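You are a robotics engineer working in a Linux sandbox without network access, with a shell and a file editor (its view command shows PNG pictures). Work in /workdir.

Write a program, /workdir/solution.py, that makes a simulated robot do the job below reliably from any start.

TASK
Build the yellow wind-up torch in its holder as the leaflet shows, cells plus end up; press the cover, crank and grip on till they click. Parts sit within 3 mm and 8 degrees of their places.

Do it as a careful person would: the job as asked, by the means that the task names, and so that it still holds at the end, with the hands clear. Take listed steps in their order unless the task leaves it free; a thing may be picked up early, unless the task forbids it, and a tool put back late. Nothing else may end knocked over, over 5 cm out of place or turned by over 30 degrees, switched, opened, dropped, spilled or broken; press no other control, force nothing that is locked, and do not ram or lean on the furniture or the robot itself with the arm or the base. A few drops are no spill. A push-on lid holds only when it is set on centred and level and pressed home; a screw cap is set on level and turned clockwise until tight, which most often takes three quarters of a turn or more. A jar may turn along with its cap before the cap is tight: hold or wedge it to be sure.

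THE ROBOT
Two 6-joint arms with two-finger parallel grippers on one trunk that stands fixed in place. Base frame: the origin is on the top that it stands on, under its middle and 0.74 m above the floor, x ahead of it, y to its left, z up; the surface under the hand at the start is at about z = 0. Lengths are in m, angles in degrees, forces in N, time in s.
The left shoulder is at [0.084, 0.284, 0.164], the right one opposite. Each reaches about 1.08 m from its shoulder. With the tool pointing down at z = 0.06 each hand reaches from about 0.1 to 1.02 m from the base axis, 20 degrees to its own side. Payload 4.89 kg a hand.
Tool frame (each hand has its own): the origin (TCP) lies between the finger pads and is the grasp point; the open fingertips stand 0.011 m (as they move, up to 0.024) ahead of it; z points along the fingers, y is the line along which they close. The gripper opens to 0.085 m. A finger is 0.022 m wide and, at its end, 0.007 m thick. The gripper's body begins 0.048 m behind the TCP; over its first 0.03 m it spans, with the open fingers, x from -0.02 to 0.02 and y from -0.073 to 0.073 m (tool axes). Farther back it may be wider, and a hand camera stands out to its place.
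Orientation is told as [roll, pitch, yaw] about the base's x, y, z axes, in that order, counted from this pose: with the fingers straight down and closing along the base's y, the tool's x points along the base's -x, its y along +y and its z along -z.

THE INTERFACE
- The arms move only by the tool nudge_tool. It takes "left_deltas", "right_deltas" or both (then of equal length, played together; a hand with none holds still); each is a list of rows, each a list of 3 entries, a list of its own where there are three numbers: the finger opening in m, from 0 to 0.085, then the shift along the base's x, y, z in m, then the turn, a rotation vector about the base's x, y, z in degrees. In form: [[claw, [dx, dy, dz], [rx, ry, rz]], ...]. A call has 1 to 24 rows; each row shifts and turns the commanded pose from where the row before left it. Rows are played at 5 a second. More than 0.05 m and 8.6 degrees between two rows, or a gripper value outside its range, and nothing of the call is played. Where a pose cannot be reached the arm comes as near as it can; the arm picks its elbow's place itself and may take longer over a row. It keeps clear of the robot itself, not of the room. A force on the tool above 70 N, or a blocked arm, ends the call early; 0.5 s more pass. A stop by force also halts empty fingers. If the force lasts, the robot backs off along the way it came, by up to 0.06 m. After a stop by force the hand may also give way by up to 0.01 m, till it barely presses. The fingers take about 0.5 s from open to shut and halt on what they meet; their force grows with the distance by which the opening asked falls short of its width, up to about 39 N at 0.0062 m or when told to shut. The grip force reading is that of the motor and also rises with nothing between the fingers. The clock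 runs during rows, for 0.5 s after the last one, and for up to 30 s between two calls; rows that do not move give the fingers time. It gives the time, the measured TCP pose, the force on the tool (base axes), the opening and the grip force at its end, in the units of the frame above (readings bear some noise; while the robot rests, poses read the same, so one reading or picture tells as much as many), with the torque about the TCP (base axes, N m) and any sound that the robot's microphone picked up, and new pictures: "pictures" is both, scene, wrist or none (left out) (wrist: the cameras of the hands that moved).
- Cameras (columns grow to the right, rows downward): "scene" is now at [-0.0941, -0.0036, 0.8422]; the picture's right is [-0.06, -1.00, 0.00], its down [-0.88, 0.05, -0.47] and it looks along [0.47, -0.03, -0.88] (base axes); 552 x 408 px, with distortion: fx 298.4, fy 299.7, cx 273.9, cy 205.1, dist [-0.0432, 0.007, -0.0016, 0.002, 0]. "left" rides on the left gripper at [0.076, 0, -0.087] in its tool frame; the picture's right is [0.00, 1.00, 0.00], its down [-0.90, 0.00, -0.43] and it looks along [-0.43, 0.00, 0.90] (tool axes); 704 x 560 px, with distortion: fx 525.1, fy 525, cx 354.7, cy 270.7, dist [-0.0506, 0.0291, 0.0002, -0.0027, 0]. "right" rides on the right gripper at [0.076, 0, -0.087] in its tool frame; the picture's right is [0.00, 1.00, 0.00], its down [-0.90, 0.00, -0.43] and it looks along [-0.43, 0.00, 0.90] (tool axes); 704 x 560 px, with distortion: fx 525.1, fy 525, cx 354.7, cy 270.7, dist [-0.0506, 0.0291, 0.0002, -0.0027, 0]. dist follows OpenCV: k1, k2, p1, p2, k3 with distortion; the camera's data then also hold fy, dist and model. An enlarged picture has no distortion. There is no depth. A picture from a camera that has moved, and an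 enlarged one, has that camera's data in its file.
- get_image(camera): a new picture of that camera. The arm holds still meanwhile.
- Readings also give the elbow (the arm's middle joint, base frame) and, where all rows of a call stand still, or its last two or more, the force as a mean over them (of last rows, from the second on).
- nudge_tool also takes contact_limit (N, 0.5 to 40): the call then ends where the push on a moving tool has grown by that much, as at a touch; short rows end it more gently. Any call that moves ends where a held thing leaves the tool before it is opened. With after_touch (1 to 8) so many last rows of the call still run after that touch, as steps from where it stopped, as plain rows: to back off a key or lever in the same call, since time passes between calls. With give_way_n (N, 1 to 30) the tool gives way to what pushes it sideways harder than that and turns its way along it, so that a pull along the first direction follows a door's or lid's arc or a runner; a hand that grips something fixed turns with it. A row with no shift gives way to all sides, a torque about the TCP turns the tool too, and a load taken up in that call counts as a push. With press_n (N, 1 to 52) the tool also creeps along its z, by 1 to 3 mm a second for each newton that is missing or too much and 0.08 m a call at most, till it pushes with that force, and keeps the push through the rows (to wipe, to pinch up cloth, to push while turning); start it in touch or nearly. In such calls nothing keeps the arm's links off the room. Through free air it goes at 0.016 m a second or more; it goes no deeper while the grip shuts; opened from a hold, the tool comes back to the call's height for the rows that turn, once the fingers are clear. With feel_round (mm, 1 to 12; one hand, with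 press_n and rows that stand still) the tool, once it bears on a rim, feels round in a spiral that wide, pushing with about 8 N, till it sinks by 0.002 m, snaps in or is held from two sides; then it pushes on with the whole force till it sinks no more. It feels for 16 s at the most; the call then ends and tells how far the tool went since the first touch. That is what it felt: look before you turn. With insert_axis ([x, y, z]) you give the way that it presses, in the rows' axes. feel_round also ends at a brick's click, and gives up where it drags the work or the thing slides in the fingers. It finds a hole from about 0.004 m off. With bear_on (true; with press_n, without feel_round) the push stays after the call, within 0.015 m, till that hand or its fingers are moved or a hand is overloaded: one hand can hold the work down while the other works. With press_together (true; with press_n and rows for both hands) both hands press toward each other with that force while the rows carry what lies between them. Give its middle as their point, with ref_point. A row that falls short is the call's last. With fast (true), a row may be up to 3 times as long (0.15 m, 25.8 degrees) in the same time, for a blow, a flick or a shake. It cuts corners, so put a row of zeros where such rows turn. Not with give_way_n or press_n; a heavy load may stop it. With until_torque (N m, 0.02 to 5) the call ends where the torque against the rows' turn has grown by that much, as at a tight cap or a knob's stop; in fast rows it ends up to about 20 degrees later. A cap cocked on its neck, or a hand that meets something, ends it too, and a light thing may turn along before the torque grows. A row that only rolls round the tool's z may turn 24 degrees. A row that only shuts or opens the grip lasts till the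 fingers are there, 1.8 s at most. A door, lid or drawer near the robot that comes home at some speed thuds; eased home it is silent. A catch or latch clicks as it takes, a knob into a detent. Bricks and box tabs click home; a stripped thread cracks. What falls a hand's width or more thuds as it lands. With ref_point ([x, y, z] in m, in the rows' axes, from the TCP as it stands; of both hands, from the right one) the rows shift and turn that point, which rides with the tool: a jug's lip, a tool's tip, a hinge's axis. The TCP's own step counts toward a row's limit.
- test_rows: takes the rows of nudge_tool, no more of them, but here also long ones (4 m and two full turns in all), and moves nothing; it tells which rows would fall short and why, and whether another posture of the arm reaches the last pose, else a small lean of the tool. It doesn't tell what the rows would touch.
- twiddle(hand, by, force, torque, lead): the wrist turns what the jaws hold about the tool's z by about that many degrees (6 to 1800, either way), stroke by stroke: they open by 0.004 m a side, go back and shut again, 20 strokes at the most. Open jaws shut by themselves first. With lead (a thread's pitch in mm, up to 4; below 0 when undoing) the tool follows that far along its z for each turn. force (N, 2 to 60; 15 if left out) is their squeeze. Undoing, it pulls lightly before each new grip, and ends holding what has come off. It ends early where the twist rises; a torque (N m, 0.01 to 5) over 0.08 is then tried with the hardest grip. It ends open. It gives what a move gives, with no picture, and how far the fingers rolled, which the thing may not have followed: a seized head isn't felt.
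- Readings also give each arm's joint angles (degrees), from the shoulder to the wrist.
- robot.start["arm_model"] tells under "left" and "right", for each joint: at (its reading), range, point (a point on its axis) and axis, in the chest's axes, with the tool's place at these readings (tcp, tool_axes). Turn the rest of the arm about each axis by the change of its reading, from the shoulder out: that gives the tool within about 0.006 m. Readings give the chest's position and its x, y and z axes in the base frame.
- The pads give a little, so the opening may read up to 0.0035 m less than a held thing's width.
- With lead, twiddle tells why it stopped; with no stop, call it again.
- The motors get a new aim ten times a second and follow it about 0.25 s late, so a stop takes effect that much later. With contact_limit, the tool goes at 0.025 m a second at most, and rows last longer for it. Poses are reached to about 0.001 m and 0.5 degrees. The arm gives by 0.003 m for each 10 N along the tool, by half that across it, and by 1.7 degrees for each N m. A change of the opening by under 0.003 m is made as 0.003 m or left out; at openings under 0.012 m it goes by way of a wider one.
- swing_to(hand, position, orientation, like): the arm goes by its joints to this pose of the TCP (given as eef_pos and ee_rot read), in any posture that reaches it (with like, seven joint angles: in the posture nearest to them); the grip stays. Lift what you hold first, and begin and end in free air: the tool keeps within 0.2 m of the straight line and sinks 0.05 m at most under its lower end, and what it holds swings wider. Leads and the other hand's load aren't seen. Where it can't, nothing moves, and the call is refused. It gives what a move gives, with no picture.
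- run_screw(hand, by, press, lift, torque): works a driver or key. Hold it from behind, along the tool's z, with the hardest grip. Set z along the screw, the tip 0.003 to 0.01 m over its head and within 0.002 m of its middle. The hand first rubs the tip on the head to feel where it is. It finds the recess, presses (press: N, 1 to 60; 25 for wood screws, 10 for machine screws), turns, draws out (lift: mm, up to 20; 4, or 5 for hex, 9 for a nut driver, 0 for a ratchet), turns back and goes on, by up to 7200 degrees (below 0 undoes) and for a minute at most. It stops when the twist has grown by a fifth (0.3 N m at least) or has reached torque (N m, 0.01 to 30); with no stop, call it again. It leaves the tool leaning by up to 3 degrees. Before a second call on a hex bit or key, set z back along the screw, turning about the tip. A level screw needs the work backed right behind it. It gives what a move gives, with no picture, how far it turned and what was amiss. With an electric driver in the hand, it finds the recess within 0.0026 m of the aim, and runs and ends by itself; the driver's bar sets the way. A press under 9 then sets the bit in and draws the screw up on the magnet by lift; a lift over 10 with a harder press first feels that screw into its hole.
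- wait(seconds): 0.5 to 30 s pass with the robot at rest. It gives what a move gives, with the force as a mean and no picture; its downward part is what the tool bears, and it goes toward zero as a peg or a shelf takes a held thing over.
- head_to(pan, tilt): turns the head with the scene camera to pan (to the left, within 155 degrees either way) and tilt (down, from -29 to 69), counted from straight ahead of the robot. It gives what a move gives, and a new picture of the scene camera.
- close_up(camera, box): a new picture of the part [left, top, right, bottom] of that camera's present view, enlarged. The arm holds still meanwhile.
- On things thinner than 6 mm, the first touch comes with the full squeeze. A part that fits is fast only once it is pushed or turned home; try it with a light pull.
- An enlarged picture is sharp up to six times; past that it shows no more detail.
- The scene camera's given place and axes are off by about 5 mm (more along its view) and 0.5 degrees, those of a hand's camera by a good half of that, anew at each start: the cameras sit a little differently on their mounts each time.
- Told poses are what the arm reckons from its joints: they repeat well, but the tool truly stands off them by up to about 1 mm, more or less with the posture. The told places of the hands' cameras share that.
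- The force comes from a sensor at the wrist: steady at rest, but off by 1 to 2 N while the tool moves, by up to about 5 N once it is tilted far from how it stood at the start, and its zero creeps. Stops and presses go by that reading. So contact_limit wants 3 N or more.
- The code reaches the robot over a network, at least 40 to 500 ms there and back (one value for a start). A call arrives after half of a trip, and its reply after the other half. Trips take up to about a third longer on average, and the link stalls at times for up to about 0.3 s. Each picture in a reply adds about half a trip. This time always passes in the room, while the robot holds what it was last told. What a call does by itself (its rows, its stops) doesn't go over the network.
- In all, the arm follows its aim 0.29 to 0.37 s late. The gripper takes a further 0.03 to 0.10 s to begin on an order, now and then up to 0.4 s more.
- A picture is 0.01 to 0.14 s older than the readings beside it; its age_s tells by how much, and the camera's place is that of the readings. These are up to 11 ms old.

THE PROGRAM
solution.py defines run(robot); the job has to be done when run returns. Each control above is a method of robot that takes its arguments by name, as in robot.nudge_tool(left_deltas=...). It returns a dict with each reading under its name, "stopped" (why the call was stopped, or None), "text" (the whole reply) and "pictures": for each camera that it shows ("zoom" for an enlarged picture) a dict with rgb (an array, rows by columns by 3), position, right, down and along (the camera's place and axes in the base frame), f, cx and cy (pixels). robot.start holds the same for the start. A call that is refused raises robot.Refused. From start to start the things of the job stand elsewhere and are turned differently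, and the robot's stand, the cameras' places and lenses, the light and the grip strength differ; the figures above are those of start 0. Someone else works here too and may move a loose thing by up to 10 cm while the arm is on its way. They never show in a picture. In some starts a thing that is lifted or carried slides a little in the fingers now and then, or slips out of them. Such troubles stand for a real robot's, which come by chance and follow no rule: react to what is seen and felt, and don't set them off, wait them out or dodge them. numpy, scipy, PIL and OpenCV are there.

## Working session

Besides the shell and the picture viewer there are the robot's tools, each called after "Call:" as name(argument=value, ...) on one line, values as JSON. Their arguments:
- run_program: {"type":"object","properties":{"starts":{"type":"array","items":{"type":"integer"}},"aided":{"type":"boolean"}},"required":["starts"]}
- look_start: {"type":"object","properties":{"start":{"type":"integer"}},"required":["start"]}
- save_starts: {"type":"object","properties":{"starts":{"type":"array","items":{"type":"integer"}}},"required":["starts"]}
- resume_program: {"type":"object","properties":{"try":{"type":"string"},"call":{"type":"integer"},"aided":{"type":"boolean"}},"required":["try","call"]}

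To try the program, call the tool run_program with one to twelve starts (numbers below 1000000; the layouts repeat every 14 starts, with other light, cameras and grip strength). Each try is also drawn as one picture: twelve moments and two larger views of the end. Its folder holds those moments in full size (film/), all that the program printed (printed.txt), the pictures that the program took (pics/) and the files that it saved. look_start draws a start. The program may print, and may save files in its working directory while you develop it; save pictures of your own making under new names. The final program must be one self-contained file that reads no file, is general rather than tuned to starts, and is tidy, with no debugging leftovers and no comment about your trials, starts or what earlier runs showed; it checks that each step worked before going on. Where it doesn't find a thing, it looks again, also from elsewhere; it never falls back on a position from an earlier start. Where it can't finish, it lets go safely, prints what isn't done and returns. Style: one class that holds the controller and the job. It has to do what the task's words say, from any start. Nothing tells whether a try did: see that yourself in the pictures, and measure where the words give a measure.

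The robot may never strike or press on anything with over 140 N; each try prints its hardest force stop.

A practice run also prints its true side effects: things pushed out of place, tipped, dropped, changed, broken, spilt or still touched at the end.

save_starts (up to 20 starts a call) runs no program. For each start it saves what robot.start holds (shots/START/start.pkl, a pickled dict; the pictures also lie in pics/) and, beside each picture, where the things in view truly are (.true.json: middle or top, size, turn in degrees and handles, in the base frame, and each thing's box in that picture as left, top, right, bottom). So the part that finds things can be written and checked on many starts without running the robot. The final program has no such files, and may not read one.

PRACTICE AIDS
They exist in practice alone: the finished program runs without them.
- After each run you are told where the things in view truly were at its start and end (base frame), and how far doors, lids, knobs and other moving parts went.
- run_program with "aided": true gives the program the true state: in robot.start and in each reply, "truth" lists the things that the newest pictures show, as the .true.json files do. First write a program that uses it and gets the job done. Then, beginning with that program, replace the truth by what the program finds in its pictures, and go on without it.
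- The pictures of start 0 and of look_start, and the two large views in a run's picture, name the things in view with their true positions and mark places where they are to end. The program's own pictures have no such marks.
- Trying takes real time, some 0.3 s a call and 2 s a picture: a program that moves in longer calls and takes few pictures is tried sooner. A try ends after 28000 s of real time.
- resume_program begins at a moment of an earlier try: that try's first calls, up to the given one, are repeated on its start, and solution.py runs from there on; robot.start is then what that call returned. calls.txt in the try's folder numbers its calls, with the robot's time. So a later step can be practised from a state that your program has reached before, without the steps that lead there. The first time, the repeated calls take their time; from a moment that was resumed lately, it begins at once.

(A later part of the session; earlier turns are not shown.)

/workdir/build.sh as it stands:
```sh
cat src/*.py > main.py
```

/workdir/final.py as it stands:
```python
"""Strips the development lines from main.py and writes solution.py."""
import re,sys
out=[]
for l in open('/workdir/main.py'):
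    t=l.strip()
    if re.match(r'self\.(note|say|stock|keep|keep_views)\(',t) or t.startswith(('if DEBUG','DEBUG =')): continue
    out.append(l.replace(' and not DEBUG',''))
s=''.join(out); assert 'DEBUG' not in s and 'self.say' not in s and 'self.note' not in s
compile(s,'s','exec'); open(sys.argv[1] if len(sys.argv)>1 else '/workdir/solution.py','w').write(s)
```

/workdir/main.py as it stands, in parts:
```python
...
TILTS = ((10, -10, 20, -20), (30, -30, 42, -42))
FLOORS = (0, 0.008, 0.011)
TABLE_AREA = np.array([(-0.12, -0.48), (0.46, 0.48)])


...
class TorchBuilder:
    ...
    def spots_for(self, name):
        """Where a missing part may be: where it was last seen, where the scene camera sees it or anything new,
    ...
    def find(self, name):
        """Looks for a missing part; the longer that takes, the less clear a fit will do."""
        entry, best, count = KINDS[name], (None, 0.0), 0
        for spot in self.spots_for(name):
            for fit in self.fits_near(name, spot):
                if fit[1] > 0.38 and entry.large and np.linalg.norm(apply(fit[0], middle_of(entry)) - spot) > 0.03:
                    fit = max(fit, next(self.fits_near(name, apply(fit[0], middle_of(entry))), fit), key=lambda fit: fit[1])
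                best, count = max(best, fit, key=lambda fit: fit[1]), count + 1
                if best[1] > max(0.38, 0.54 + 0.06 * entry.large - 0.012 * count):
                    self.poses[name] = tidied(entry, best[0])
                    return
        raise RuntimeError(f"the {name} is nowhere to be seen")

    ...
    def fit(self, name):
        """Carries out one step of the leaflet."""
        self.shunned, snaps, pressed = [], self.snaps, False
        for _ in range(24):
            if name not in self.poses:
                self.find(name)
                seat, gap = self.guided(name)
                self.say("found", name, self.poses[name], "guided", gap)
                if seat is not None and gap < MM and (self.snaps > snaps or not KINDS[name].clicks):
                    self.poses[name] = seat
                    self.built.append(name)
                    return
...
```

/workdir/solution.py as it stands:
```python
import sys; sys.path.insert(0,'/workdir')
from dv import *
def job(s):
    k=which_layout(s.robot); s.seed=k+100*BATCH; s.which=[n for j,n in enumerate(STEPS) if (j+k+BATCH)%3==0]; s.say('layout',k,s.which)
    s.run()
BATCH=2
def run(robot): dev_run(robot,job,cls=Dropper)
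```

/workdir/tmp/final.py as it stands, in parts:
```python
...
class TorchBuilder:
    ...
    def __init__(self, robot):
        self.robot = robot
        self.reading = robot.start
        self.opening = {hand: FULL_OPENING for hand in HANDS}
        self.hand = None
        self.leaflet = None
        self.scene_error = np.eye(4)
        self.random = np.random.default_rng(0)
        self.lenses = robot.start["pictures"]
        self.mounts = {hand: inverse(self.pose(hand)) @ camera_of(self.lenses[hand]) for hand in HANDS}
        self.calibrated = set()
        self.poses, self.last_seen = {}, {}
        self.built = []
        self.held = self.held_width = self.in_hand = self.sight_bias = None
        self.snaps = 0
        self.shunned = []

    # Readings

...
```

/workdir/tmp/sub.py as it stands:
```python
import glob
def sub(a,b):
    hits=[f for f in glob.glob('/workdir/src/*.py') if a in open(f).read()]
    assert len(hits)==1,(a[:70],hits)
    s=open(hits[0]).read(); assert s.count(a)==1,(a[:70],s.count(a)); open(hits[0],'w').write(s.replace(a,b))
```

```bash
cd /workdir && python - <<'E'
import sys; sys.path.insert(0,'tmp')
from sub import sub
sub('''        self.snaps = 0
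        self.shunned = []
''','''        self.snaps = 0
        self.shunned = []
        self.deadline = np.inf
''')
sub('''        for spot in self.spots_for(name):
            for fit in''','''        for spot in self.spots_for(name):
            if self.reading["clock"] > self.deadline:
                break
            for fit in''')
sub('''        self.shunned, snaps, pressed = [], self.snaps, False
''','''        self.shunned, self.deadline = [], self.reading["clock"] + PATIENCE
        snaps, pressed = self.snaps, False
''')
sub('''FLOORS = (0, 0.008, 0.011)
''','''FLOORS = (0, 0.008, 0.011)
PATIENCE = 1800.0
''')
E
sh build.sh && python final.py && wc solution.py && python -m pyflakes solution.py 2>&1 | head; cat solution.py | sed -n 1,700p
```

```text
  2276  14676 120235 solution.py
python3.13: No module named pyflakes
"""Builds the wind-up torch in its holder, step by step as the leaflet shows.

Poses are 4 x 4 matrices in the base frame. A hand's frame has its origin at the TCP, z up along
the fingers and y along their closing line. One arm works while the other is parked out of the way.
"""
import itertools
from types import SimpleNamespace

import cv2
import numpy as np
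from scipy import ndimage
from scipy.optimize import least_squares
from scipy.spatial import ConvexHull, cKDTree
from scipy.spatial.transform import Rotation

MM = 0.001
UP = np.array([0.0, 0.0, 1.0])
HANDS = ("left", "right")
ARMS = list(itertools.product(HANDS, (False, True)))


def frame(position=(0, 0, 0), yaw=0.0, pitch=0.0, roll=0.0):
    pose = np.eye(4)
    pose[:3, :3] = Rotation.from_euler("xyz", [roll, pitch, yaw], degrees=True).as_matrix()
    pose[:3, 3] = position
    return pose


def moved(pose, shift):
    result = pose.copy()
    result[:3, 3] += shift
    return result


def apply(pose, points):
    return np.asarray(points) @ pose[:3, :3].T + pose[:3, 3]


def inverse(pose):
    return np.linalg.inv(pose)


def yaw_of(pose):
    return np.degrees(np.arctan2(pose[1, 0], pose[0, 0]))


def tilt_of(pose):
    return np.degrees(np.arccos(np.clip(pose[2, 2], -1, 1)))


def wrapped(angle, period=360.0):
    return (angle + period / 2) % period - period / 2


def unit(vectors):
    return vectors / (np.linalg.norm(vectors, axis=-1, keepdims=True) + 1e-12)


def difference(pose, goal):
    """The shift and the rotation vector (degrees) that take pose to goal."""
    turn = Rotation.from_matrix(goal[:3, :3] @ pose[:3, :3].T).as_rotvec(degrees=True)
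    return goal[:3, 3] - pose[:3, 3], turn


# The arms. The right one is described; the left one is its mirror image. A "state" of an arm is
# (x, y, z of the TCP, pitch of the last link, fifth joint, sixth joint): it fixes the posture too.

MIRROR = {"left": np.array([1.0, -1.0, 1.0]), "right": np.ones(3)}
ARM_BASE = np.array([0.06, -0.42, 0.164])
UPPER_ARM, FOREARM, WRIST_OFFSET, WRIST_LINK, HAND_LENGTH = 0.425, 0.392, 0.134, 0.1, 0.242
JOINT_LIMITS = np.array([[-165, -90, 6, -64.5, -165, -172], [165, 108, 161, 270, 165, 172]])
PARKED = np.array([85.0, 0.0, 12.0, 12.0, 90.0, 0.0])
FULL_OPENING = 0.085
STIFFNESS = 3000.0
SHIFT_GRID, TURN_GRID = MM, 0.5
STATE_WEIGHTS = np.array([1, 1, 1, 0.005, 0.005, 0.0012])
STILL = (np.zeros(3), np.zeros(3))

# Joint waypoints from the parked pose down to the middle of the table: wrist outward, wrist flipped.
WAY_OUT = {False: np.array([[42, 0, 58, 35, 90, 0], [52, 0, 128, 128, 90, 0]], float),
           True: np.array([[42, 0, 58, 35, 90, 0], [35, 0, 85, -62, -90, 0], [40, 0, 102, -62, -90, 0],
                           [41, 11, 114, -55, -90, 0]], float)}


def on_grid(values, grid):
    """The motors' aims come in whole steps; a step is taken only where it clearly helps."""
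    return grid * np.sign(values) * np.floor(np.abs(values) / grid + 0.42)


def tip_depth(opening):
    """How far the fingertips stand beyond the TCP at an opening."""
    return np.sqrt(0.0572 ** 2 - (opening / 2 - 0.0052) ** 2) - 0.0330


def arm_links(hand, joints):
    """Capsules (from, to, radius) of the arm and the hand's poses, for rows of joint angles."""
    j = np.radians(np.atleast_2d(joints)).T[:, :, None]
    out = np.hstack([np.cos(j[0]), np.sin(j[0]), 0 * j[0]])
    side = np.cross(UP, out)

    def along(angle):
        return np.sin(angle) * out + np.cos(angle) * UP

    base = ARM_BASE + 0 * out
    elbow = base + UPPER_ARM * along(j[1])
    wrist = elbow + FOREARM * along(j[1] + j[2])
    pitch = j[1] + j[2] - j[3]
    link = along(pitch + np.pi / 2)
    knuckle = wrist + WRIST_OFFSET * side
    flange = knuckle + WRIST_LINK * link
    z = np.sin(j[4]) * along(pitch) - np.cos(j[4]) * side
    x = np.cos(j[5]) * link - np.sin(j[5]) * np.cross(z, link)
    mirror = MIRROR[hand]
    poses = np.tile(np.eye(4), (len(out), 1, 1))
    poses[:, :3, :3] = np.stack([x, np.cross(z, x), z], axis=2) * np.outer(mirror, mirror)
    poses[:, :3, 3] = (flange - HAND_LENGTH * z) * mirror
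    capsules = [(base, base + 0.145 * side, 0.066), (base + 0.138 * side, elbow + 0.138 * side, 0.052),
                (elbow + 0.005 * side, elbow + 0.16 * side, 0.062), (elbow, wrist, 0.046),
                (wrist - 0.015 * side, knuckle, 0.044), (knuckle - 0.02 * link, flange, 0.044),
                (flange + 0.02 * z, flange - 0.14 * z, 0.042)]
    return [(a * mirror, b * mirror, r) for a, b, r in capsules], poses


def state_from_joints(hand, joints):
    position = arm_links(hand, joints)[1][0, :3, 3]
    return np.array([*position, joints[1] + joints[2] - joints[3], joints[4], joints[5]])


def joints_from_states(hand, states):
    """Rows of joint angles; NaN where a state is out of reach."""
    states = np.atleast_2d(states)
    x, y, z = (states[:, :3] * MIRROR[hand] - ARM_BASE).T
    pitch, fifth = np.radians(states[:, 3:5]).T
    lateral = WRIST_OFFSET + HAND_LENGTH * np.cos(fifth)
    with np.errstate(invalid="ignore"):
        out = np.sqrt(x * x + y * y - lateral ** 2)
        first = np.arctan2(y, x) - np.arctan2(lateral, out)
        out = out + HAND_LENGTH * np.sin(fifth) * np.sin(pitch) - WRIST_LINK * np.cos(pitch)
        up = z + HAND_LENGTH * np.sin(fifth) * np.cos(pitch) + WRIST_LINK * np.sin(pitch)
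        bend = np.arccos((out ** 2 + up ** 2 - UPPER_ARM ** 2 - FOREARM ** 2) / (2 * UPPER_ARM * FOREARM))
    lean = np.arctan2(out, up) - np.arctan2(FOREARM * np.sin(bend), UPPER_ARM + FOREARM * np.cos(bend))
    joints = np.column_stack([np.degrees([first, lean, bend, lean + bend - pitch]).T, states[:, 4:]])
    joints[~((joints >= JOINT_LIMITS[0]) & (joints <= JOINT_LIMITS[1])).all(axis=1)] = np.nan
    return joints


def state_from_pose(hand, pose, flipped):
    """The state that reaches a pose with the wrist outward or, if flipped, folded inward."""
    mirror = MIRROR[hand]
    x, _, z = (pose[:3, :3] * np.outer(mirror, mirror)).T
    flange = pose[:3, 3] * mirror + HAND_LENGTH * z - ARM_BASE
    first = np.arctan2(flange[1], flange[0]) - np.arcsin(min(1, WRIST_OFFSET / np.hypot(*flange[:2])))
    out = np.array([np.cos(first), np.sin(first), 0])
    side = np.cross(UP, out)
    fifth = np.arccos(-z @ side) * (-1 if flipped else 1)
    upright = (z + np.cos(fifth) * side) / np.sin(fifth)
    link = np.cross(side, upright)
    pitch = wrapped(np.degrees(np.arctan2(upright @ out, upright[2])) - 90) + 90
    sixth = -np.arctan2(x @ np.cross(z, link), x @ link)
    return np.array([*pose[:3, 3], pitch, np.degrees(fifth), np.degrees(sixth)])


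def hand_spheres(opening):
    """Rows of x, y, z, radius in the hand's frame that cover the fingers, knuckles and camera, and how far
    each may reach into the zones round the robot's body."""
    tip, half = -tip_depth(opening), opening / 2
    spheres = [(-0.082, 0, 0.103, 0.03, 0.019), (-0.05, 0, 0.125, 0.025, 0.019), (0.036, 0, 0.1, 0.026, 0.019)]
    coupler = np.linspace((half + 0.026, tip + 0.049), (0.058 + 0.04 * opening, 0.063 + 0.26 * opening), 4)
    for side in (-1, 1):
        spheres += [(x, side * (half + 0.0036), tip + z, 0.0042, 0)
                    for x in (-0.0075, 0, 0.0075) for z in (0.0036, 0.013, 0.023)]
        spheres += [(0, side * (half + 0.009), tip + 0.013, 0.007, 0),
                    (0, side * (half + 0.012), tip + 0.027, 0.009, 0), (0, side * 0.021, 0.073, 0.023, 0)]
        spheres += [(x, side * y, z, 0.009, 0)
                    for x in (-0.007, 0.007) for y, z in [(half + 0.007, tip + 0.042), *coupler]]
    return np.array(spheres)


def fingertips(narrowest, widest):
    """The outer corners of the fingertips in the hand's frame."""
    return np.array(list(itertools.product((-0.011, 0.011), (-widest / 2 - 0.007, widest / 2 + 0.007), [-tip_depth(narrowest)])))


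def way_up(pose, flat=False):
    """The poses by which a hand leaves with a part: upward along its pads at first, then back along its fingers.
    On the flat way it backs out close over the table before it rises."""
    up = unit(UP - pose[2, 1] * pose[:3, 1])
    back = 0.038 * (pose[:3, 2] - pose[:3, 2] @ up * up)
    middle = [0.003 * up, 0.7 * back + 0.003 * up] if flat else [0.012 * up, back / 2 + 0.031 * up]
    return [moved(pose, shift) for shift in (0, *middle, back + 0.05 * up / up[2])]


def capsule_spheres(capsules, count=7):
    share = np.linspace(0, 1, count)[None, :, None]
    centres = np.concatenate([a[:, None] + share * (b - a)[:, None] for a, b, _ in capsules], axis=1)
    return centres, np.repeat([r for _, _, r in capsules], count)


def slab(pose, size, rounding=0.0, margin=0.0):
    """An obstacle: a box about a pose whose four upright edges are rounded."""
    return np.array([*inverse(pose)[:3].ravel(), *(np.array(size) / 2), rounding, margin])


def rod(start, end, radius, margin=0.0):
    start, end = np.array(start, float), np.array(end, float)
    pose = frame((start + end) / 2)
    pose[:3, :3] = Rotation.align_vectors([end - start], [UP])[0].as_matrix()
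    return slab(pose, (2 * radius, 2 * radius, np.linalg.norm(end - start)), radius, margin)


def capsule(start, end, radius):
    return rod(start, end, 0, radius)


def slab_distances(slabs, points):
    """Signed distances, less the margins, of points (..., 3) from each slab: (..., slabs)."""
    slabs = np.asarray(slabs)
    into = slabs[:, :12].reshape(-1, 4)
    local = np.abs(points @ into[:, :3].T + into[:, 3]).reshape(*points.shape[:-1], len(slabs), 3)
    x, y, z = np.moveaxis(local - slabs[:, 12:15], -1, 0)
    x, y = x + slabs[:, 15], y + slabs[:, 15]
    flat = np.hypot(np.maximum(x, 0), np.maximum(y, 0)) + np.minimum(np.maximum(x, y), 0) - slabs[:, 15]
    return np.hypot(np.maximum(flat, 0), np.maximum(z, 0)) + np.minimum(np.maximum(flat, z), 0) - slabs[:, 16]


TABLE = slab(frame((0.15, 0, -0.05)), (2, 2, 0.1))
FEET = [rod(ARM_BASE * mirror * (1, 1, 0), ARM_BASE * mirror * (1, 1, 0.25), 0.076, 0.004) for mirror in MIRROR.values()]
MAST = [rod((0, 0, 0), (0, 0, 0.058), 0.05, 0.006), rod((0, 0, 0), (0, 0, 0.09), 0.04, 0.006),
        slab(frame((-0.018, 0, 0.096)), (0.174, 0.053, 0.021), 0.004, 0.004),
        slab(frame((-0.075, 0, 0.11)), (0.066, 0.066, 0.04), 0.03, 0.008),
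        rod((0, 0, 0.1), (-0.14, 0, 0.84), 0.018, 0.01), slab(frame((-0.13, 0, 0.87)), (0.16, 0.13, 0.12), 0, 0.01)]


def body_zones(hand):
    """The zones round the mast, the pedestals and the other, parked arm that an arm's controller keeps out of."""
    shoulder, upper_arm = [(a[0], b[0]) for a, b, _ in arm_links(HANDS[hand == "left"], PARKED)[0][:2]]
    feet = [ARM_BASE * mirror * (1, 1, 0) for mirror in (MIRROR[hand] * (1, -1, 1), MIRROR[hand])]
    return np.array([rod((0, 0, 0), (0, 0, 0.055), 0.063), rod((0, 0, 0), (0, 0, 0.103), 0.042),
                     capsule((-0.006, 0, 0.1), (-0.14, 0, 0.84), 0.014), capsule(*shoulder, 0.087),
                     capsule(*upper_arm, 0.065), *(rod(foot + 0.028 * UP, foot + 0.084 * UP, 0.107) for foot in feet)])


ZONES = {hand: body_zones(hand) for hand in HANDS}


def zone_gaps(hand, centres, radii):
    """The gaps of an arm's spheres from those zones and, from the wrist on, from its own shoulder and upper arm."""
    gaps = slab_distances(ZONES[hand], centres)
    gaps[:, :28, -1] = 1
    gaps = gaps.min(axis=2)
    shoulder = centres[:, :1] + 1.06 * (centres[:, :7] - centres[:, :1])
    for link, radius in ((shoulder, 0.088), (centres[:, 7:14], 0.082)):
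        own = np.linalg.norm(centres[:, 28:, None] - link[:, None], axis=3).min(axis=2) - radius
        gaps[:, 28:] = np.minimum(gaps[:, 28:], own)
    return (gaps - radii).min(axis=1)


def bay_round(holder):
    """The walls behind and beside the holder, which is bolted to the table, and the cartons along them."""
    return [slab(holder @ frame((0, 0.57, 0)), (4, 0.2, 4), 0, 0.02), slab(holder @ frame((0.645, 0, 0)), (0.2, 4, 4), 0, 0.015),
            slab(holder @ frame((0, 0.39, 0)), (4, 0.22, 0.28), 0, 0.01),
            slab(holder @ frame((-1.2, 0.35, 0)), (1, 0.3, 0.6), 0, 0.01)]


# Shapes, given in mm. Each is a mesh: its edges (two ends and the two faces' normals) and triangles.

def circle(radius, count=36):
    angles = np.linspace(0, 2 * np.pi, count, endpoint=False)
    return radius * np.column_stack([np.cos(angles), np.sin(angles)])


def rectangle(length, width):
    return np.array([(1, 1), (-1, 1), (-1, -1), (1, -1)]) * (length / 2, width / 2)


def torch_outline(inset=0.0):
    corners = []
    for quarter, corner in enumerate(rectangle(145, 56)):
        radius = 6.0 if corner[0] > 0 else 14.0
        arc = np.roll(circle(max(radius - inset, 0.5), 24), -6 * quarter, axis=0)[:7]
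        corners.append(corner - np.sign(corner) * max(radius, inset + 0.5) + arc)
    return np.vstack(corners)


def loft(levels, at=(0, 0)):
    """The skin over a series of (outline, height), running up the outside and on inward."""
    rings = MM * np.array([np.column_stack([outline + at, np.full(len(outline), z)]) for outline, z in levels])
    ahead = np.roll(rings, -1, axis=1)
    normals = unit(unit(np.cross(ahead[1:] - rings[:-1], rings[1:] - ahead[:-1]) * 1e6))
    below = np.concatenate([0 * normals[:1] - UP, normals])
    above = np.concatenate([normals, 0 * normals[:1] - UP])
    edges = np.concatenate([np.stack([rings, ahead, below, above], axis=2),
                            np.stack([rings[:-1], rings[1:], np.roll(normals, 1, axis=1), normals], axis=2)])
    triangles = np.concatenate([np.stack([rings[:-1], ahead[:-1], ahead[1:]], axis=2),
                                np.stack([rings[:-1], ahead[1:], rings[1:]], axis=2)])
    return SimpleNamespace(edges=edges.reshape(-1, 4, 3), triangles=triangles.reshape(-1, 3, 3))


def prism(outline, low, high, at=(0, 0)):
    return loft([(outline, low), (outline, high), (0 * outline + outline.mean(axis=0), high)], at)


def lathe(profile, at=(0, 0), count=36):
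    return loft([(circle(radius, count), z) for radius, z in profile], at)


def block(levels, at=(0, 0)):
    """A closed loft over rectangles, given as (length, width, height)."""
    levels = [*levels, (0, 0, levels[-1][2])]
    return loft([(rectangle(length, width), z) for length, width, z in levels], at)


def joined(*shapes):
    return SimpleNamespace(edges=np.concatenate([shape.edges for shape in shapes]),
                           triangles=np.concatenate([shape.triangles for shape in shapes]))


def placed(shape, pose):
    edges = shape.edges @ pose[:3, :3].T
    edges[:, :2] += pose[:3, 3]
    return SimpleNamespace(edges=edges, triangles=apply(pose, shape.triangles))


def hole(radius, at=(0, 0, 0), pitch=180):
    """The rim of a hole in a face, by default in the underside."""
    return placed(prism(circle(radius, 24), 0, 0.05), frame(MM * np.array(at), pitch=pitch))


def cogs(teeth, low, high, smooth=False):
< truncated lines 332-426 >
...), 3, 3.1, (24.5, y))]
    for side in (-1, 1):
        shapes += [rib(39.5, side * 18.55, 8, 2.3, 9), rib(54, side * 19.55, 13, 2.3, 9),
                   rib(66.4, side * 20.7, 5.9, 2.5, 16, 2.4), rib(-10.5, side * 23.4, 8, 2.8, 17, 2.8),
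                   rib(39.5, side * 23.4, 8, 2.8, 17, 2.8)]
    return joined(*shapes)


def gear_shape(teeth, smooth=False):
    pinion = prism(circle(5.2), 3, 12)
    return joined(cogs(teeth, 0, 3, smooth), pinion if smooth else without_edges(pinion), hole(1.72, (0, 0, 12), 0))


def red_gear_shape(teeth, smooth=False):
    return joined(cogs(teeth, 0, 3, smooth), lathe([(6, 3), (6, 11), (4, 11), (4, 23.6), (2.85, 25.5), (0, 25.5)]))


def dynamo_shape(teeth, smooth=False):
    return joined(lathe([(11, 0), (12.05, 1), (12.1, 9.3), (11.5, 10), (0, 10)]), lathe([(12.12, 3), (12.12, 7.4)]),
                  cogs(teeth, 10, 20, smooth))


def rest_shape():
    ribs = [block([(3.2, 25, 4), (3.2, 25, 7.5), (1.8, 24, 9)], (x, 0)) for x in (-25.4, -14.6, 14.6, 25.4)]
    return joined(prism(rectangle(68, 52), 0, 4), without_edges(joined(*ribs)))


def board_shape():
    return joined(prism(rectangle(8, 34), 0, 7), prism(rectangle(1.6, 33), 7, 20), prism(rectangle(8, 10), 16, 22),
                  lathe([(1.6, 22), (1.6, 26.8), (0.8, 28), (0, 28)], count=18))


def reflector_shape():
    return joined(block([(13.2, 35, 0), (14.8, 36.1, 0.8), (14.8, 36.1, 26.1)]),
                  prism(np.array([(5.8, 0), (-4.3, 7.3), (-4.3, -7.3)]), 26.1, 26.2),
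                  *(hole(5.45, (7.4, y, 16.1), 90) for y in (-11.65, 0, 11.65)))


def cover_shape():
    outer, inner, holes = torch_outline(), torch_outline(3), ((5.2, -3.15, 4.1), (6.15, 39.75, 0))
    shell = loft([(0 * inner, 24.1), (inner, 24.1), (inner, 0), (outer, 0), (outer, 24), (torch_outline(1), 27), (0 * outer, 27)],
                 (-0.3, 0))
    window = prism(rectangle(3, 35.1)[::-1], 0, 17.2, (70.7, 0))
    edges = np.concatenate([shell.edges, window.edges])
    across = (edges[:, :2, 0].min(axis=1) > 0.069) & (edges[:, :2, 2].max(axis=1) == 0) & (np.ptp(edges[:, :2, 1], axis=1) > 0.03)
    return joined(SimpleNamespace(edges=edges[~across], triangles=shell.triangles),
                  *(prism(circle(radius), 26.9, 27.05, at) for radius, *at in holes),
                  *(hole(radius, (*at, 24.1)) for radius, *at in holes))


def crank_shape():
    end = np.roll(circle(6, 24), 8, axis=0)[:17] + (30, 0)
    return joined(lathe([(8, 0), (8, 10.35), (7, 11.4), (0, 11.4)]), prism(np.vstack([(4, -5.5), end, (4, 5.5)]), 0, 7),
                  lathe([(2.5, 7), (2.5, 14), (1.35, 15.2), (0, 15.2)], (30, 0), 18))


def cell_shape(afar=False):
    body = lathe([(6.4, 0), (7.15, 0.75), (7.15, 14.9), (6.45, 15.6), (2, 15.6), (2, 17.1), (0, 17.1)])
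    if afar:
        return joined(without_edges(body), prism(circle(7.1), 15.2, 15.3))
    return joined(body, lathe([(7.16, 10.8), (7.16, 10.81)]))


def kind(shape, tints, period=0, host="case", seat=(0, 0, 0), entry=0, holds=(), press=None, clicks=False,
         rough=None, afar=None, teeth=0):
    """period: the turn that looks the same (0 if round). seat: its place on its host. entry: how far above
    that place it first meets its guides. holds: x, fingertip height, width, and the hand's yaw (None for any).
    press: x and height of the spot where it may be pushed home. rough: its shape without teeth.
    afar: the edges that show from afar."""
    rough = rough or shape
    cloud = cloud_of(rough)
    return SimpleNamespace(
        shape=shape, rough=rough, afar=afar or rough, tints=np.array(tints), cloud=cloud, low=cloud.min(axis=0), high=cloud.max(axis=0),
        large=cloud[:, 0].max() > 0.05, period=period, teeth=teeth, host=host, seat=frame(MM * np.array(seat)), entry=entry * MM, clicks=clicks,
        press=press and MM * np.array([press[0], 0, press[1]]),
        holds=[SimpleNamespace(x=x * MM, height=height * MM, width=width * MM, yaw=yaw, cost=rank + abs(x) / 10)
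               for rank, (x, height, width, yaw) in enumerate(holds)])


def toothed(shape, teeth, tints, **traits):
    return kind(shape(teeth), tints, rough=shape(teeth, True), teeth=teeth, **traits)


CELLS = [f"cell {number}" for number in (1, 2, 3)]
KINDS = {
    "holder": kind(holder_shape(), [TEAL], 360, None),
    "rest": kind(rest_shape(), [PALE, WHITE], 180, None),
    "case": kind(case_shape(), [GREY], 360, "holder", (2.45, 0, 8), 8.4,
                 [(x, 2.5, 56, 0) for x in (0, 18, -18, -27, 34)], (-3.4, 31.6)),
    **{name: kind(cell_shape(), [METAL, GREEN], seat=(24.5, y, 3), entry=6, afar=cell_shape(True),
                  holds=[(0, 7.5, 14, None), (0, 9.3, 14, None)], press=(0, 17.1)) for name, y in zip(CELLS, CELL_ROWS)},
    "dynamo": toothed(dynamo_shape, 13, [METAL, BRASS], seat=(-54.5, -8, 3), entry=5, holds=[(0, 11.8, 8, None)],
                      press=(0, 20)),
    **{name: toothed(gear_shape, teeth, [tint], seat=PINS[name], entry=9.6, holds=[(0, 5, 10, None)], press=(0, 12))
       for name, teeth, tint in (("white gear", 50, WHITE), ("blue gear", 53, BLUE))},
    "red gear": toothed(red_gear_shape, 60, [RED], seat=PINS["red gear"], entry=9.6, holds=[(0, 4.7, 12, None)],
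                        press=(0, 25.5)),
    "board": kind(board_shape(), [BLACK, GREEN, BRASS, METAL], 180, seat=(39.5, 0, 3), entry=6,
                  holds=[(0, 17.9, 8, 90), (0, 15, 33, 0)]),
    "button": kind(joined(lathe([(5, 0), (5, 15.5), (3.2, 17.5), (0, 17.5)]), hole(2.75)), [RED], host="board",
                   seat=(0, 0, 22), entry=6, holds=[(0, 5, 10, None)]),
    "lens": kind(joined(prism(rectangle(5.6, 38), 0, 26.4), prism(rectangle(5.65, 38.05), 26.4, 28)), [PALE, WHITE], 180,
                 seat=(66.3, 0, 3), entry=13, holds=[(0, 16, 5.6, 90), (0, 17, 38, 0)], press=(0, 28)),
    "reflector": kind(reflector_shape(), [GREY, METAL], 360, seat=(53.9, 0, 3), entry=6, holds=[(-3, 16, 36, 0)],
                      press=(0, 26)),
    "cover": kind(cover_shape(), [YELLOW], 360, seat=(0, 0, 11), entry=12,
                  holds=[(x, 8, 56, 0) for x in (0, 20, -20, 40, -45)], press=(17, 27), clicks=True),
    "crank": kind(crank_shape(), [BLACK], 360, "red gear", (0, 0, 17), 8,
                  [(0, 2.5, 16, 0), (17, 2, 11, 0), (30, 8, 5, None)], (0, 11.4), True),
    "grip": kind(joined(lathe([(7, 0), (7, 14), (5.5, 15.5), (0, 15.5)]), hole(3.7)), [YELLOW], host="crank",
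                 seat=(30, 0, 7), entry=8.2, holds=[(0, 4, 14, None)], press=(0, 15.5), clicks=True),
}
SLOTS = [frame((0.02, 0, 0.004)), frame((-0.02, 0, 0.004))]
LOOKING_ORDER = ["cover", "case", "rest", "board", "lens", "red gear", "blue gear", "white gear", "crank", "reflector",
                 "dynamo", "grip", "button", *CELLS]
STEPS = [name for name, entry in KINDS.items() if entry.host]
TAKING_PLAY, TIGHT_PLAY, LEAVING_PLAY = 0.012, 0.005, 0.004
TILTS = ((10, -10, 20, -20), (30, -30, 42, -42))
FLOORS = (0, 0.008, 0.011)
PATIENCE = 1800.0
TABLE_AREA = np.array([(-0.12, -0.48), (0.46, 0.48)])


# What stands in the scene camera's way, and the lower part of the leaflet, which leans back along its x.
ROBOT_SHAPE = joined(lathe([(50, 0), (50, 55), (0, 55)]), prism(rectangle(174, 53), 86, 106, (-18, 0)),
                     loft([(circle(19), 100), (circle(19) + (-113, 0), 700)]),
                     *(lathe([(76, 0), (76, 30), (62, 60), (62, 240), (0, 240)], (60, y)) for y in (-420, 420)))
HOLDER_MARKS = joined(prism(rectangle(33, 9), 8, 8.1, (0, -39)), *(prism(circle(3.5), 8, 10, at) for at in rectangle(181, 77)))
OFF_THE_TABLE = prism(rectangle(1400, 400), -1, 0, (0, -420))
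LEAFLET_LEAN = frame(pitch=30)
LEAFLET = placed(prism(rectangle(2, 424), 0, 303, (1, 0)), LEAFLET_LEAN)
LEAFLET_FOOT = placed(prism(rectangle(2, 424), 0, 110, (1, 0)), LEAFLET_LEAN)
LEAFLET_FOOT.edges = LEAFLET_FOOT.edges[LEAFLET_FOOT.edges[:, :2, 2].min(axis=1) < 0.01]


# Fitting shapes to pictures by their edges. A spread tells how freely a pose may shift along and turn about
# the base's axes (mm, then degrees).

LEVEL, FREE = (2, 2, 0.05, 0.02, 0.02, 2), (3, 3, 3, 5, 5, 3)
UPRIGHT = 15
DIRECTIONS, RIM = 12, 46


def make_view(rgb, camera, focal, centre):
    """A picture without distortion, with its camera's pose and its colour gradients."""
    image = cv2.GaussianBlur(np.sqrt(rgb.astype(np.float32) + 4), (0, 0), 0.9)
    image *= 10 / np.median(image)
    slopes = [cv2.Sobel(image, cv2.CV_32F, dx, 1 - dx, scale=1 / 8) for dx in (1, 0)]
    return SimpleNamespace(rgb=rgb, camera=camera, focal=focal, centre=np.array(centre), slopes=slopes, hidden=[],
                           faint=max(0.03, 2.5 * float(np.median(np.linalg.norm(slopes[0], axis=2)))))


def reduced(view, factor):
    rgb = cv2.resize(view.rgb, None, fx=1 / factor, fy=1 / factor, interpolation=cv2.INTER_AREA)
    result = make_view(rgb, view.camera, view.focal / factor, (view.centre + 0.5) / factor - 0.5)
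    result.hidden = view.hidden
    return result


def project(view, points):
    local = apply(inverse(view.camera), points)
    return local[..., :2] / np.maximum(local[..., 2:], MM) * view.focal + view.centre


def back_project(view, pixel, height):
    ray = view.camera[:3, :3] @ np.append((pixel - view.centre) / view.focal, 1)
    return view.camera[:3, 3] + ray * (height - view.camera[2, 3]) / ray[2]


def pixel_size(view, point):
    return np.linalg.norm(point - view.camera[:3, 3]) / view.focal


def in_picture(view, pixels):
    return ((pixels > 3) & (pixels < np.array(view.rgb.shape[1::-1]) - 4)).all(axis=-1)


def sample(image, pixels):
    pixels = np.asarray(pixels, np.float32)
    return cv2.remap(image, pixels[..., 0], pixels[..., 1], cv2.INTER_LINEAR, borderMode=cv2.BORDER_CONSTANT)


def unhidden(eye, points, triangles):
    """Tells for each point whether no triangle lies between it and the eye."""
    corners, result = triangles - eye, [np.zeros(0, bool)]
    sides = np.cross(np.roll(corners, -1, axis=1), np.roll(corners, -2, axis=1))
    volumes = (sides[:, 0] * corners[:, 0]).sum(axis=1)
    solid = np.abs(volumes) > 1e-13
    sides, bearings = (sides[solid] / volumes[solid, None, None]).transpose(1, 0, 2), unit(corners[solid])
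    middles = unit(bearings.sum(axis=1))
    widths = np.linalg.norm(bearings - middles[:, None], axis=2).max(axis=1)
    for first in range(0, len(points), 128):
        rays = points[first:first + 128] - eye
        middle = unit(rays.mean(axis=0))
        near = np.linalg.norm(middles - middle, axis=1) < widths + np.linalg.norm(unit(rays) - middle, axis=1).max()
        u, v, w = sides[:, near] @ rays.T
        behind = u + v + w > 1 + 0.3 * MM / np.linalg.norm(rays, axis=1)
        result.append(~((np.minimum(np.minimum(u, v), w) >= 0) & behind).any(axis=0))
    return np.concatenate(result)


def edge_marks(view, shape, pose, count=500):
    """Points, in the shape's frame, along the creases and outlines that the view should show."""
    eye = apply(inverse(pose), view.camera[:3, 3])
    start, end, first, second = np.moveaxis(shape.edges, 1, 0)
    facing = [((eye - start) * normal).sum(axis=1) > 0 for normal in (first, second)]
    outline = facing[0] != facing[1]
    index = np.flatnonzero(outline | (facing[0] & ((first * second).sum(axis=1) < 0.87)))
    ends = project(view, apply(pose, shape.edges[index, :2]))
    lengths = np.linalg.norm(ends[:, 1] - ends[:, 0], axis=1)
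    near = (ends.max(axis=1) > 0).all(axis=1) & (ends.min(axis=1) < view.rgb.shape[1::-1]).all(axis=1)
    sums = np.cumsum(np.append(0, lengths * near))
    spacing = max(sums[-1] / count, 1.5)
    spots = np.arange(0.5, sums[-1], spacing)
    which = np.searchsorted(sums, spots) - 1
    index, share = index[which], (spots - sums[which]) / lengths[which]
    points = start[index] + share[:, None] * (end - start)[index]
    tangents = unit(ends[which, 1] - ends[which, 0])
    triangles = np.concatenate([shape.triangles, *(apply(inverse(pose), other) for other in view.hidden)])
    seen = in_picture(view, project(view, apply(pose, points))) & unhidden(eye, points, triangles)
    return SimpleNamespace(points=points[seen], normals=tangents[seen, ::-1] * (1, -1), index=index[seen],
                           share=share[seen], weights=np.where(outline[index[seen]], 1.0, 0.6), spacing=spacing)


def edge_strength(slopes, normals):
    """How strongly the picture changes along the normals, and not across them."""
    x, y = normals[..., :1], normals[..., 1:]
    return np.maximum(np.linalg.norm(slopes[0] * x + slopes[1] * y, axis=-1)
                      - np.linalg.norm(slopes[1] * x - slopes[0] * y, axis=-1), 0)


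def edge_offsets(view, marks, pose, reach):
    """For each mark the way in pixels to the likeliest edge, its weight, and the pixels per metre of shift."""
    points = apply(pose, marks.points)
    pixels = project(view, points)
    steps = np.arange(-reach - 1, reach + 2)
    spots = pixels[:, None] + steps[:, None] * marks.normals[:, None]
    strength = edge_strength([sample(slope, spots) for slope in view.slopes], marks.normals[:, None])
    before, middle, after = strength[:, :-2], strength[:, 1:-1], strength[:, 2:]
    clarity = middle ** 2 / (middle ** 2 + (2 * view.faint) ** 2) * ((middle > before) & (middle >= after))
    best = np.arange(len(points)), (clarity * np.exp(-(steps[1:-1] / reach) ** 2)).argmax(axis=1)
    bend = np.minimum(before[best] - 2 * middle[best] + after[best], -1e-9)
    offsets = steps[1:-1][best[1]] + np.clip(0.5 * (before[best] - after[best]) / bend, -0.5, 0.5)
    depth = (points - view.camera[:3, 3]) @ view.camera[:3, 2]
    gain = np.column_stack([marks.normals * view.focal, -((pixels - view.centre) * marks.normals).sum(axis=1)])
    weights = marks.weights * clarity[best] / (1 + (offsets / (0.4 * reach)) ** 2) ** 2
    return SimpleNamespace(points=points, offsets=offsets, weights=weights, clarity=clarity[best],
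                           gain=gain @ view.camera[:3, :3].T / depth[:, None])


def twisted(pose, twist):
    """A pose after a shift and a turn (radians) about its origin."""
    result = moved(pose, twist[:3])
    result[:3, :3] = Rotation.from_rotvec(twist[3:]).as_matrix() @ pose[:3, :3]
    return result


def twist_gain(found, pose):
    return np.hstack([found.gain, np.cross(found.points - pose[:3, 3], found.gain)])


def support(views, shape, pose):
    """The share of a shape's visible edges that the views bear out."""
    hits = total = 1e-9
    for view in views:
        marks = edge_marks(view, shape, pose)
        if len(marks.points):
            found = edge_offsets(view, marks, pose, 3)
            hits += marks.weights @ (found.clarity * np.exp(-(found.offsets / 1.5) ** 2))
            total += marks.weights.sum()
    return hits / max(total, 20)


def refine(views, shape, pose, spread, reaches=(6, 4, 3, 2, 2)):
    """Draws a pose onto the views' edges."""
    scale = np.array(spread, float) * np.repeat([MM, np.pi / 180], 3)
    total = np.zeros(6)
```

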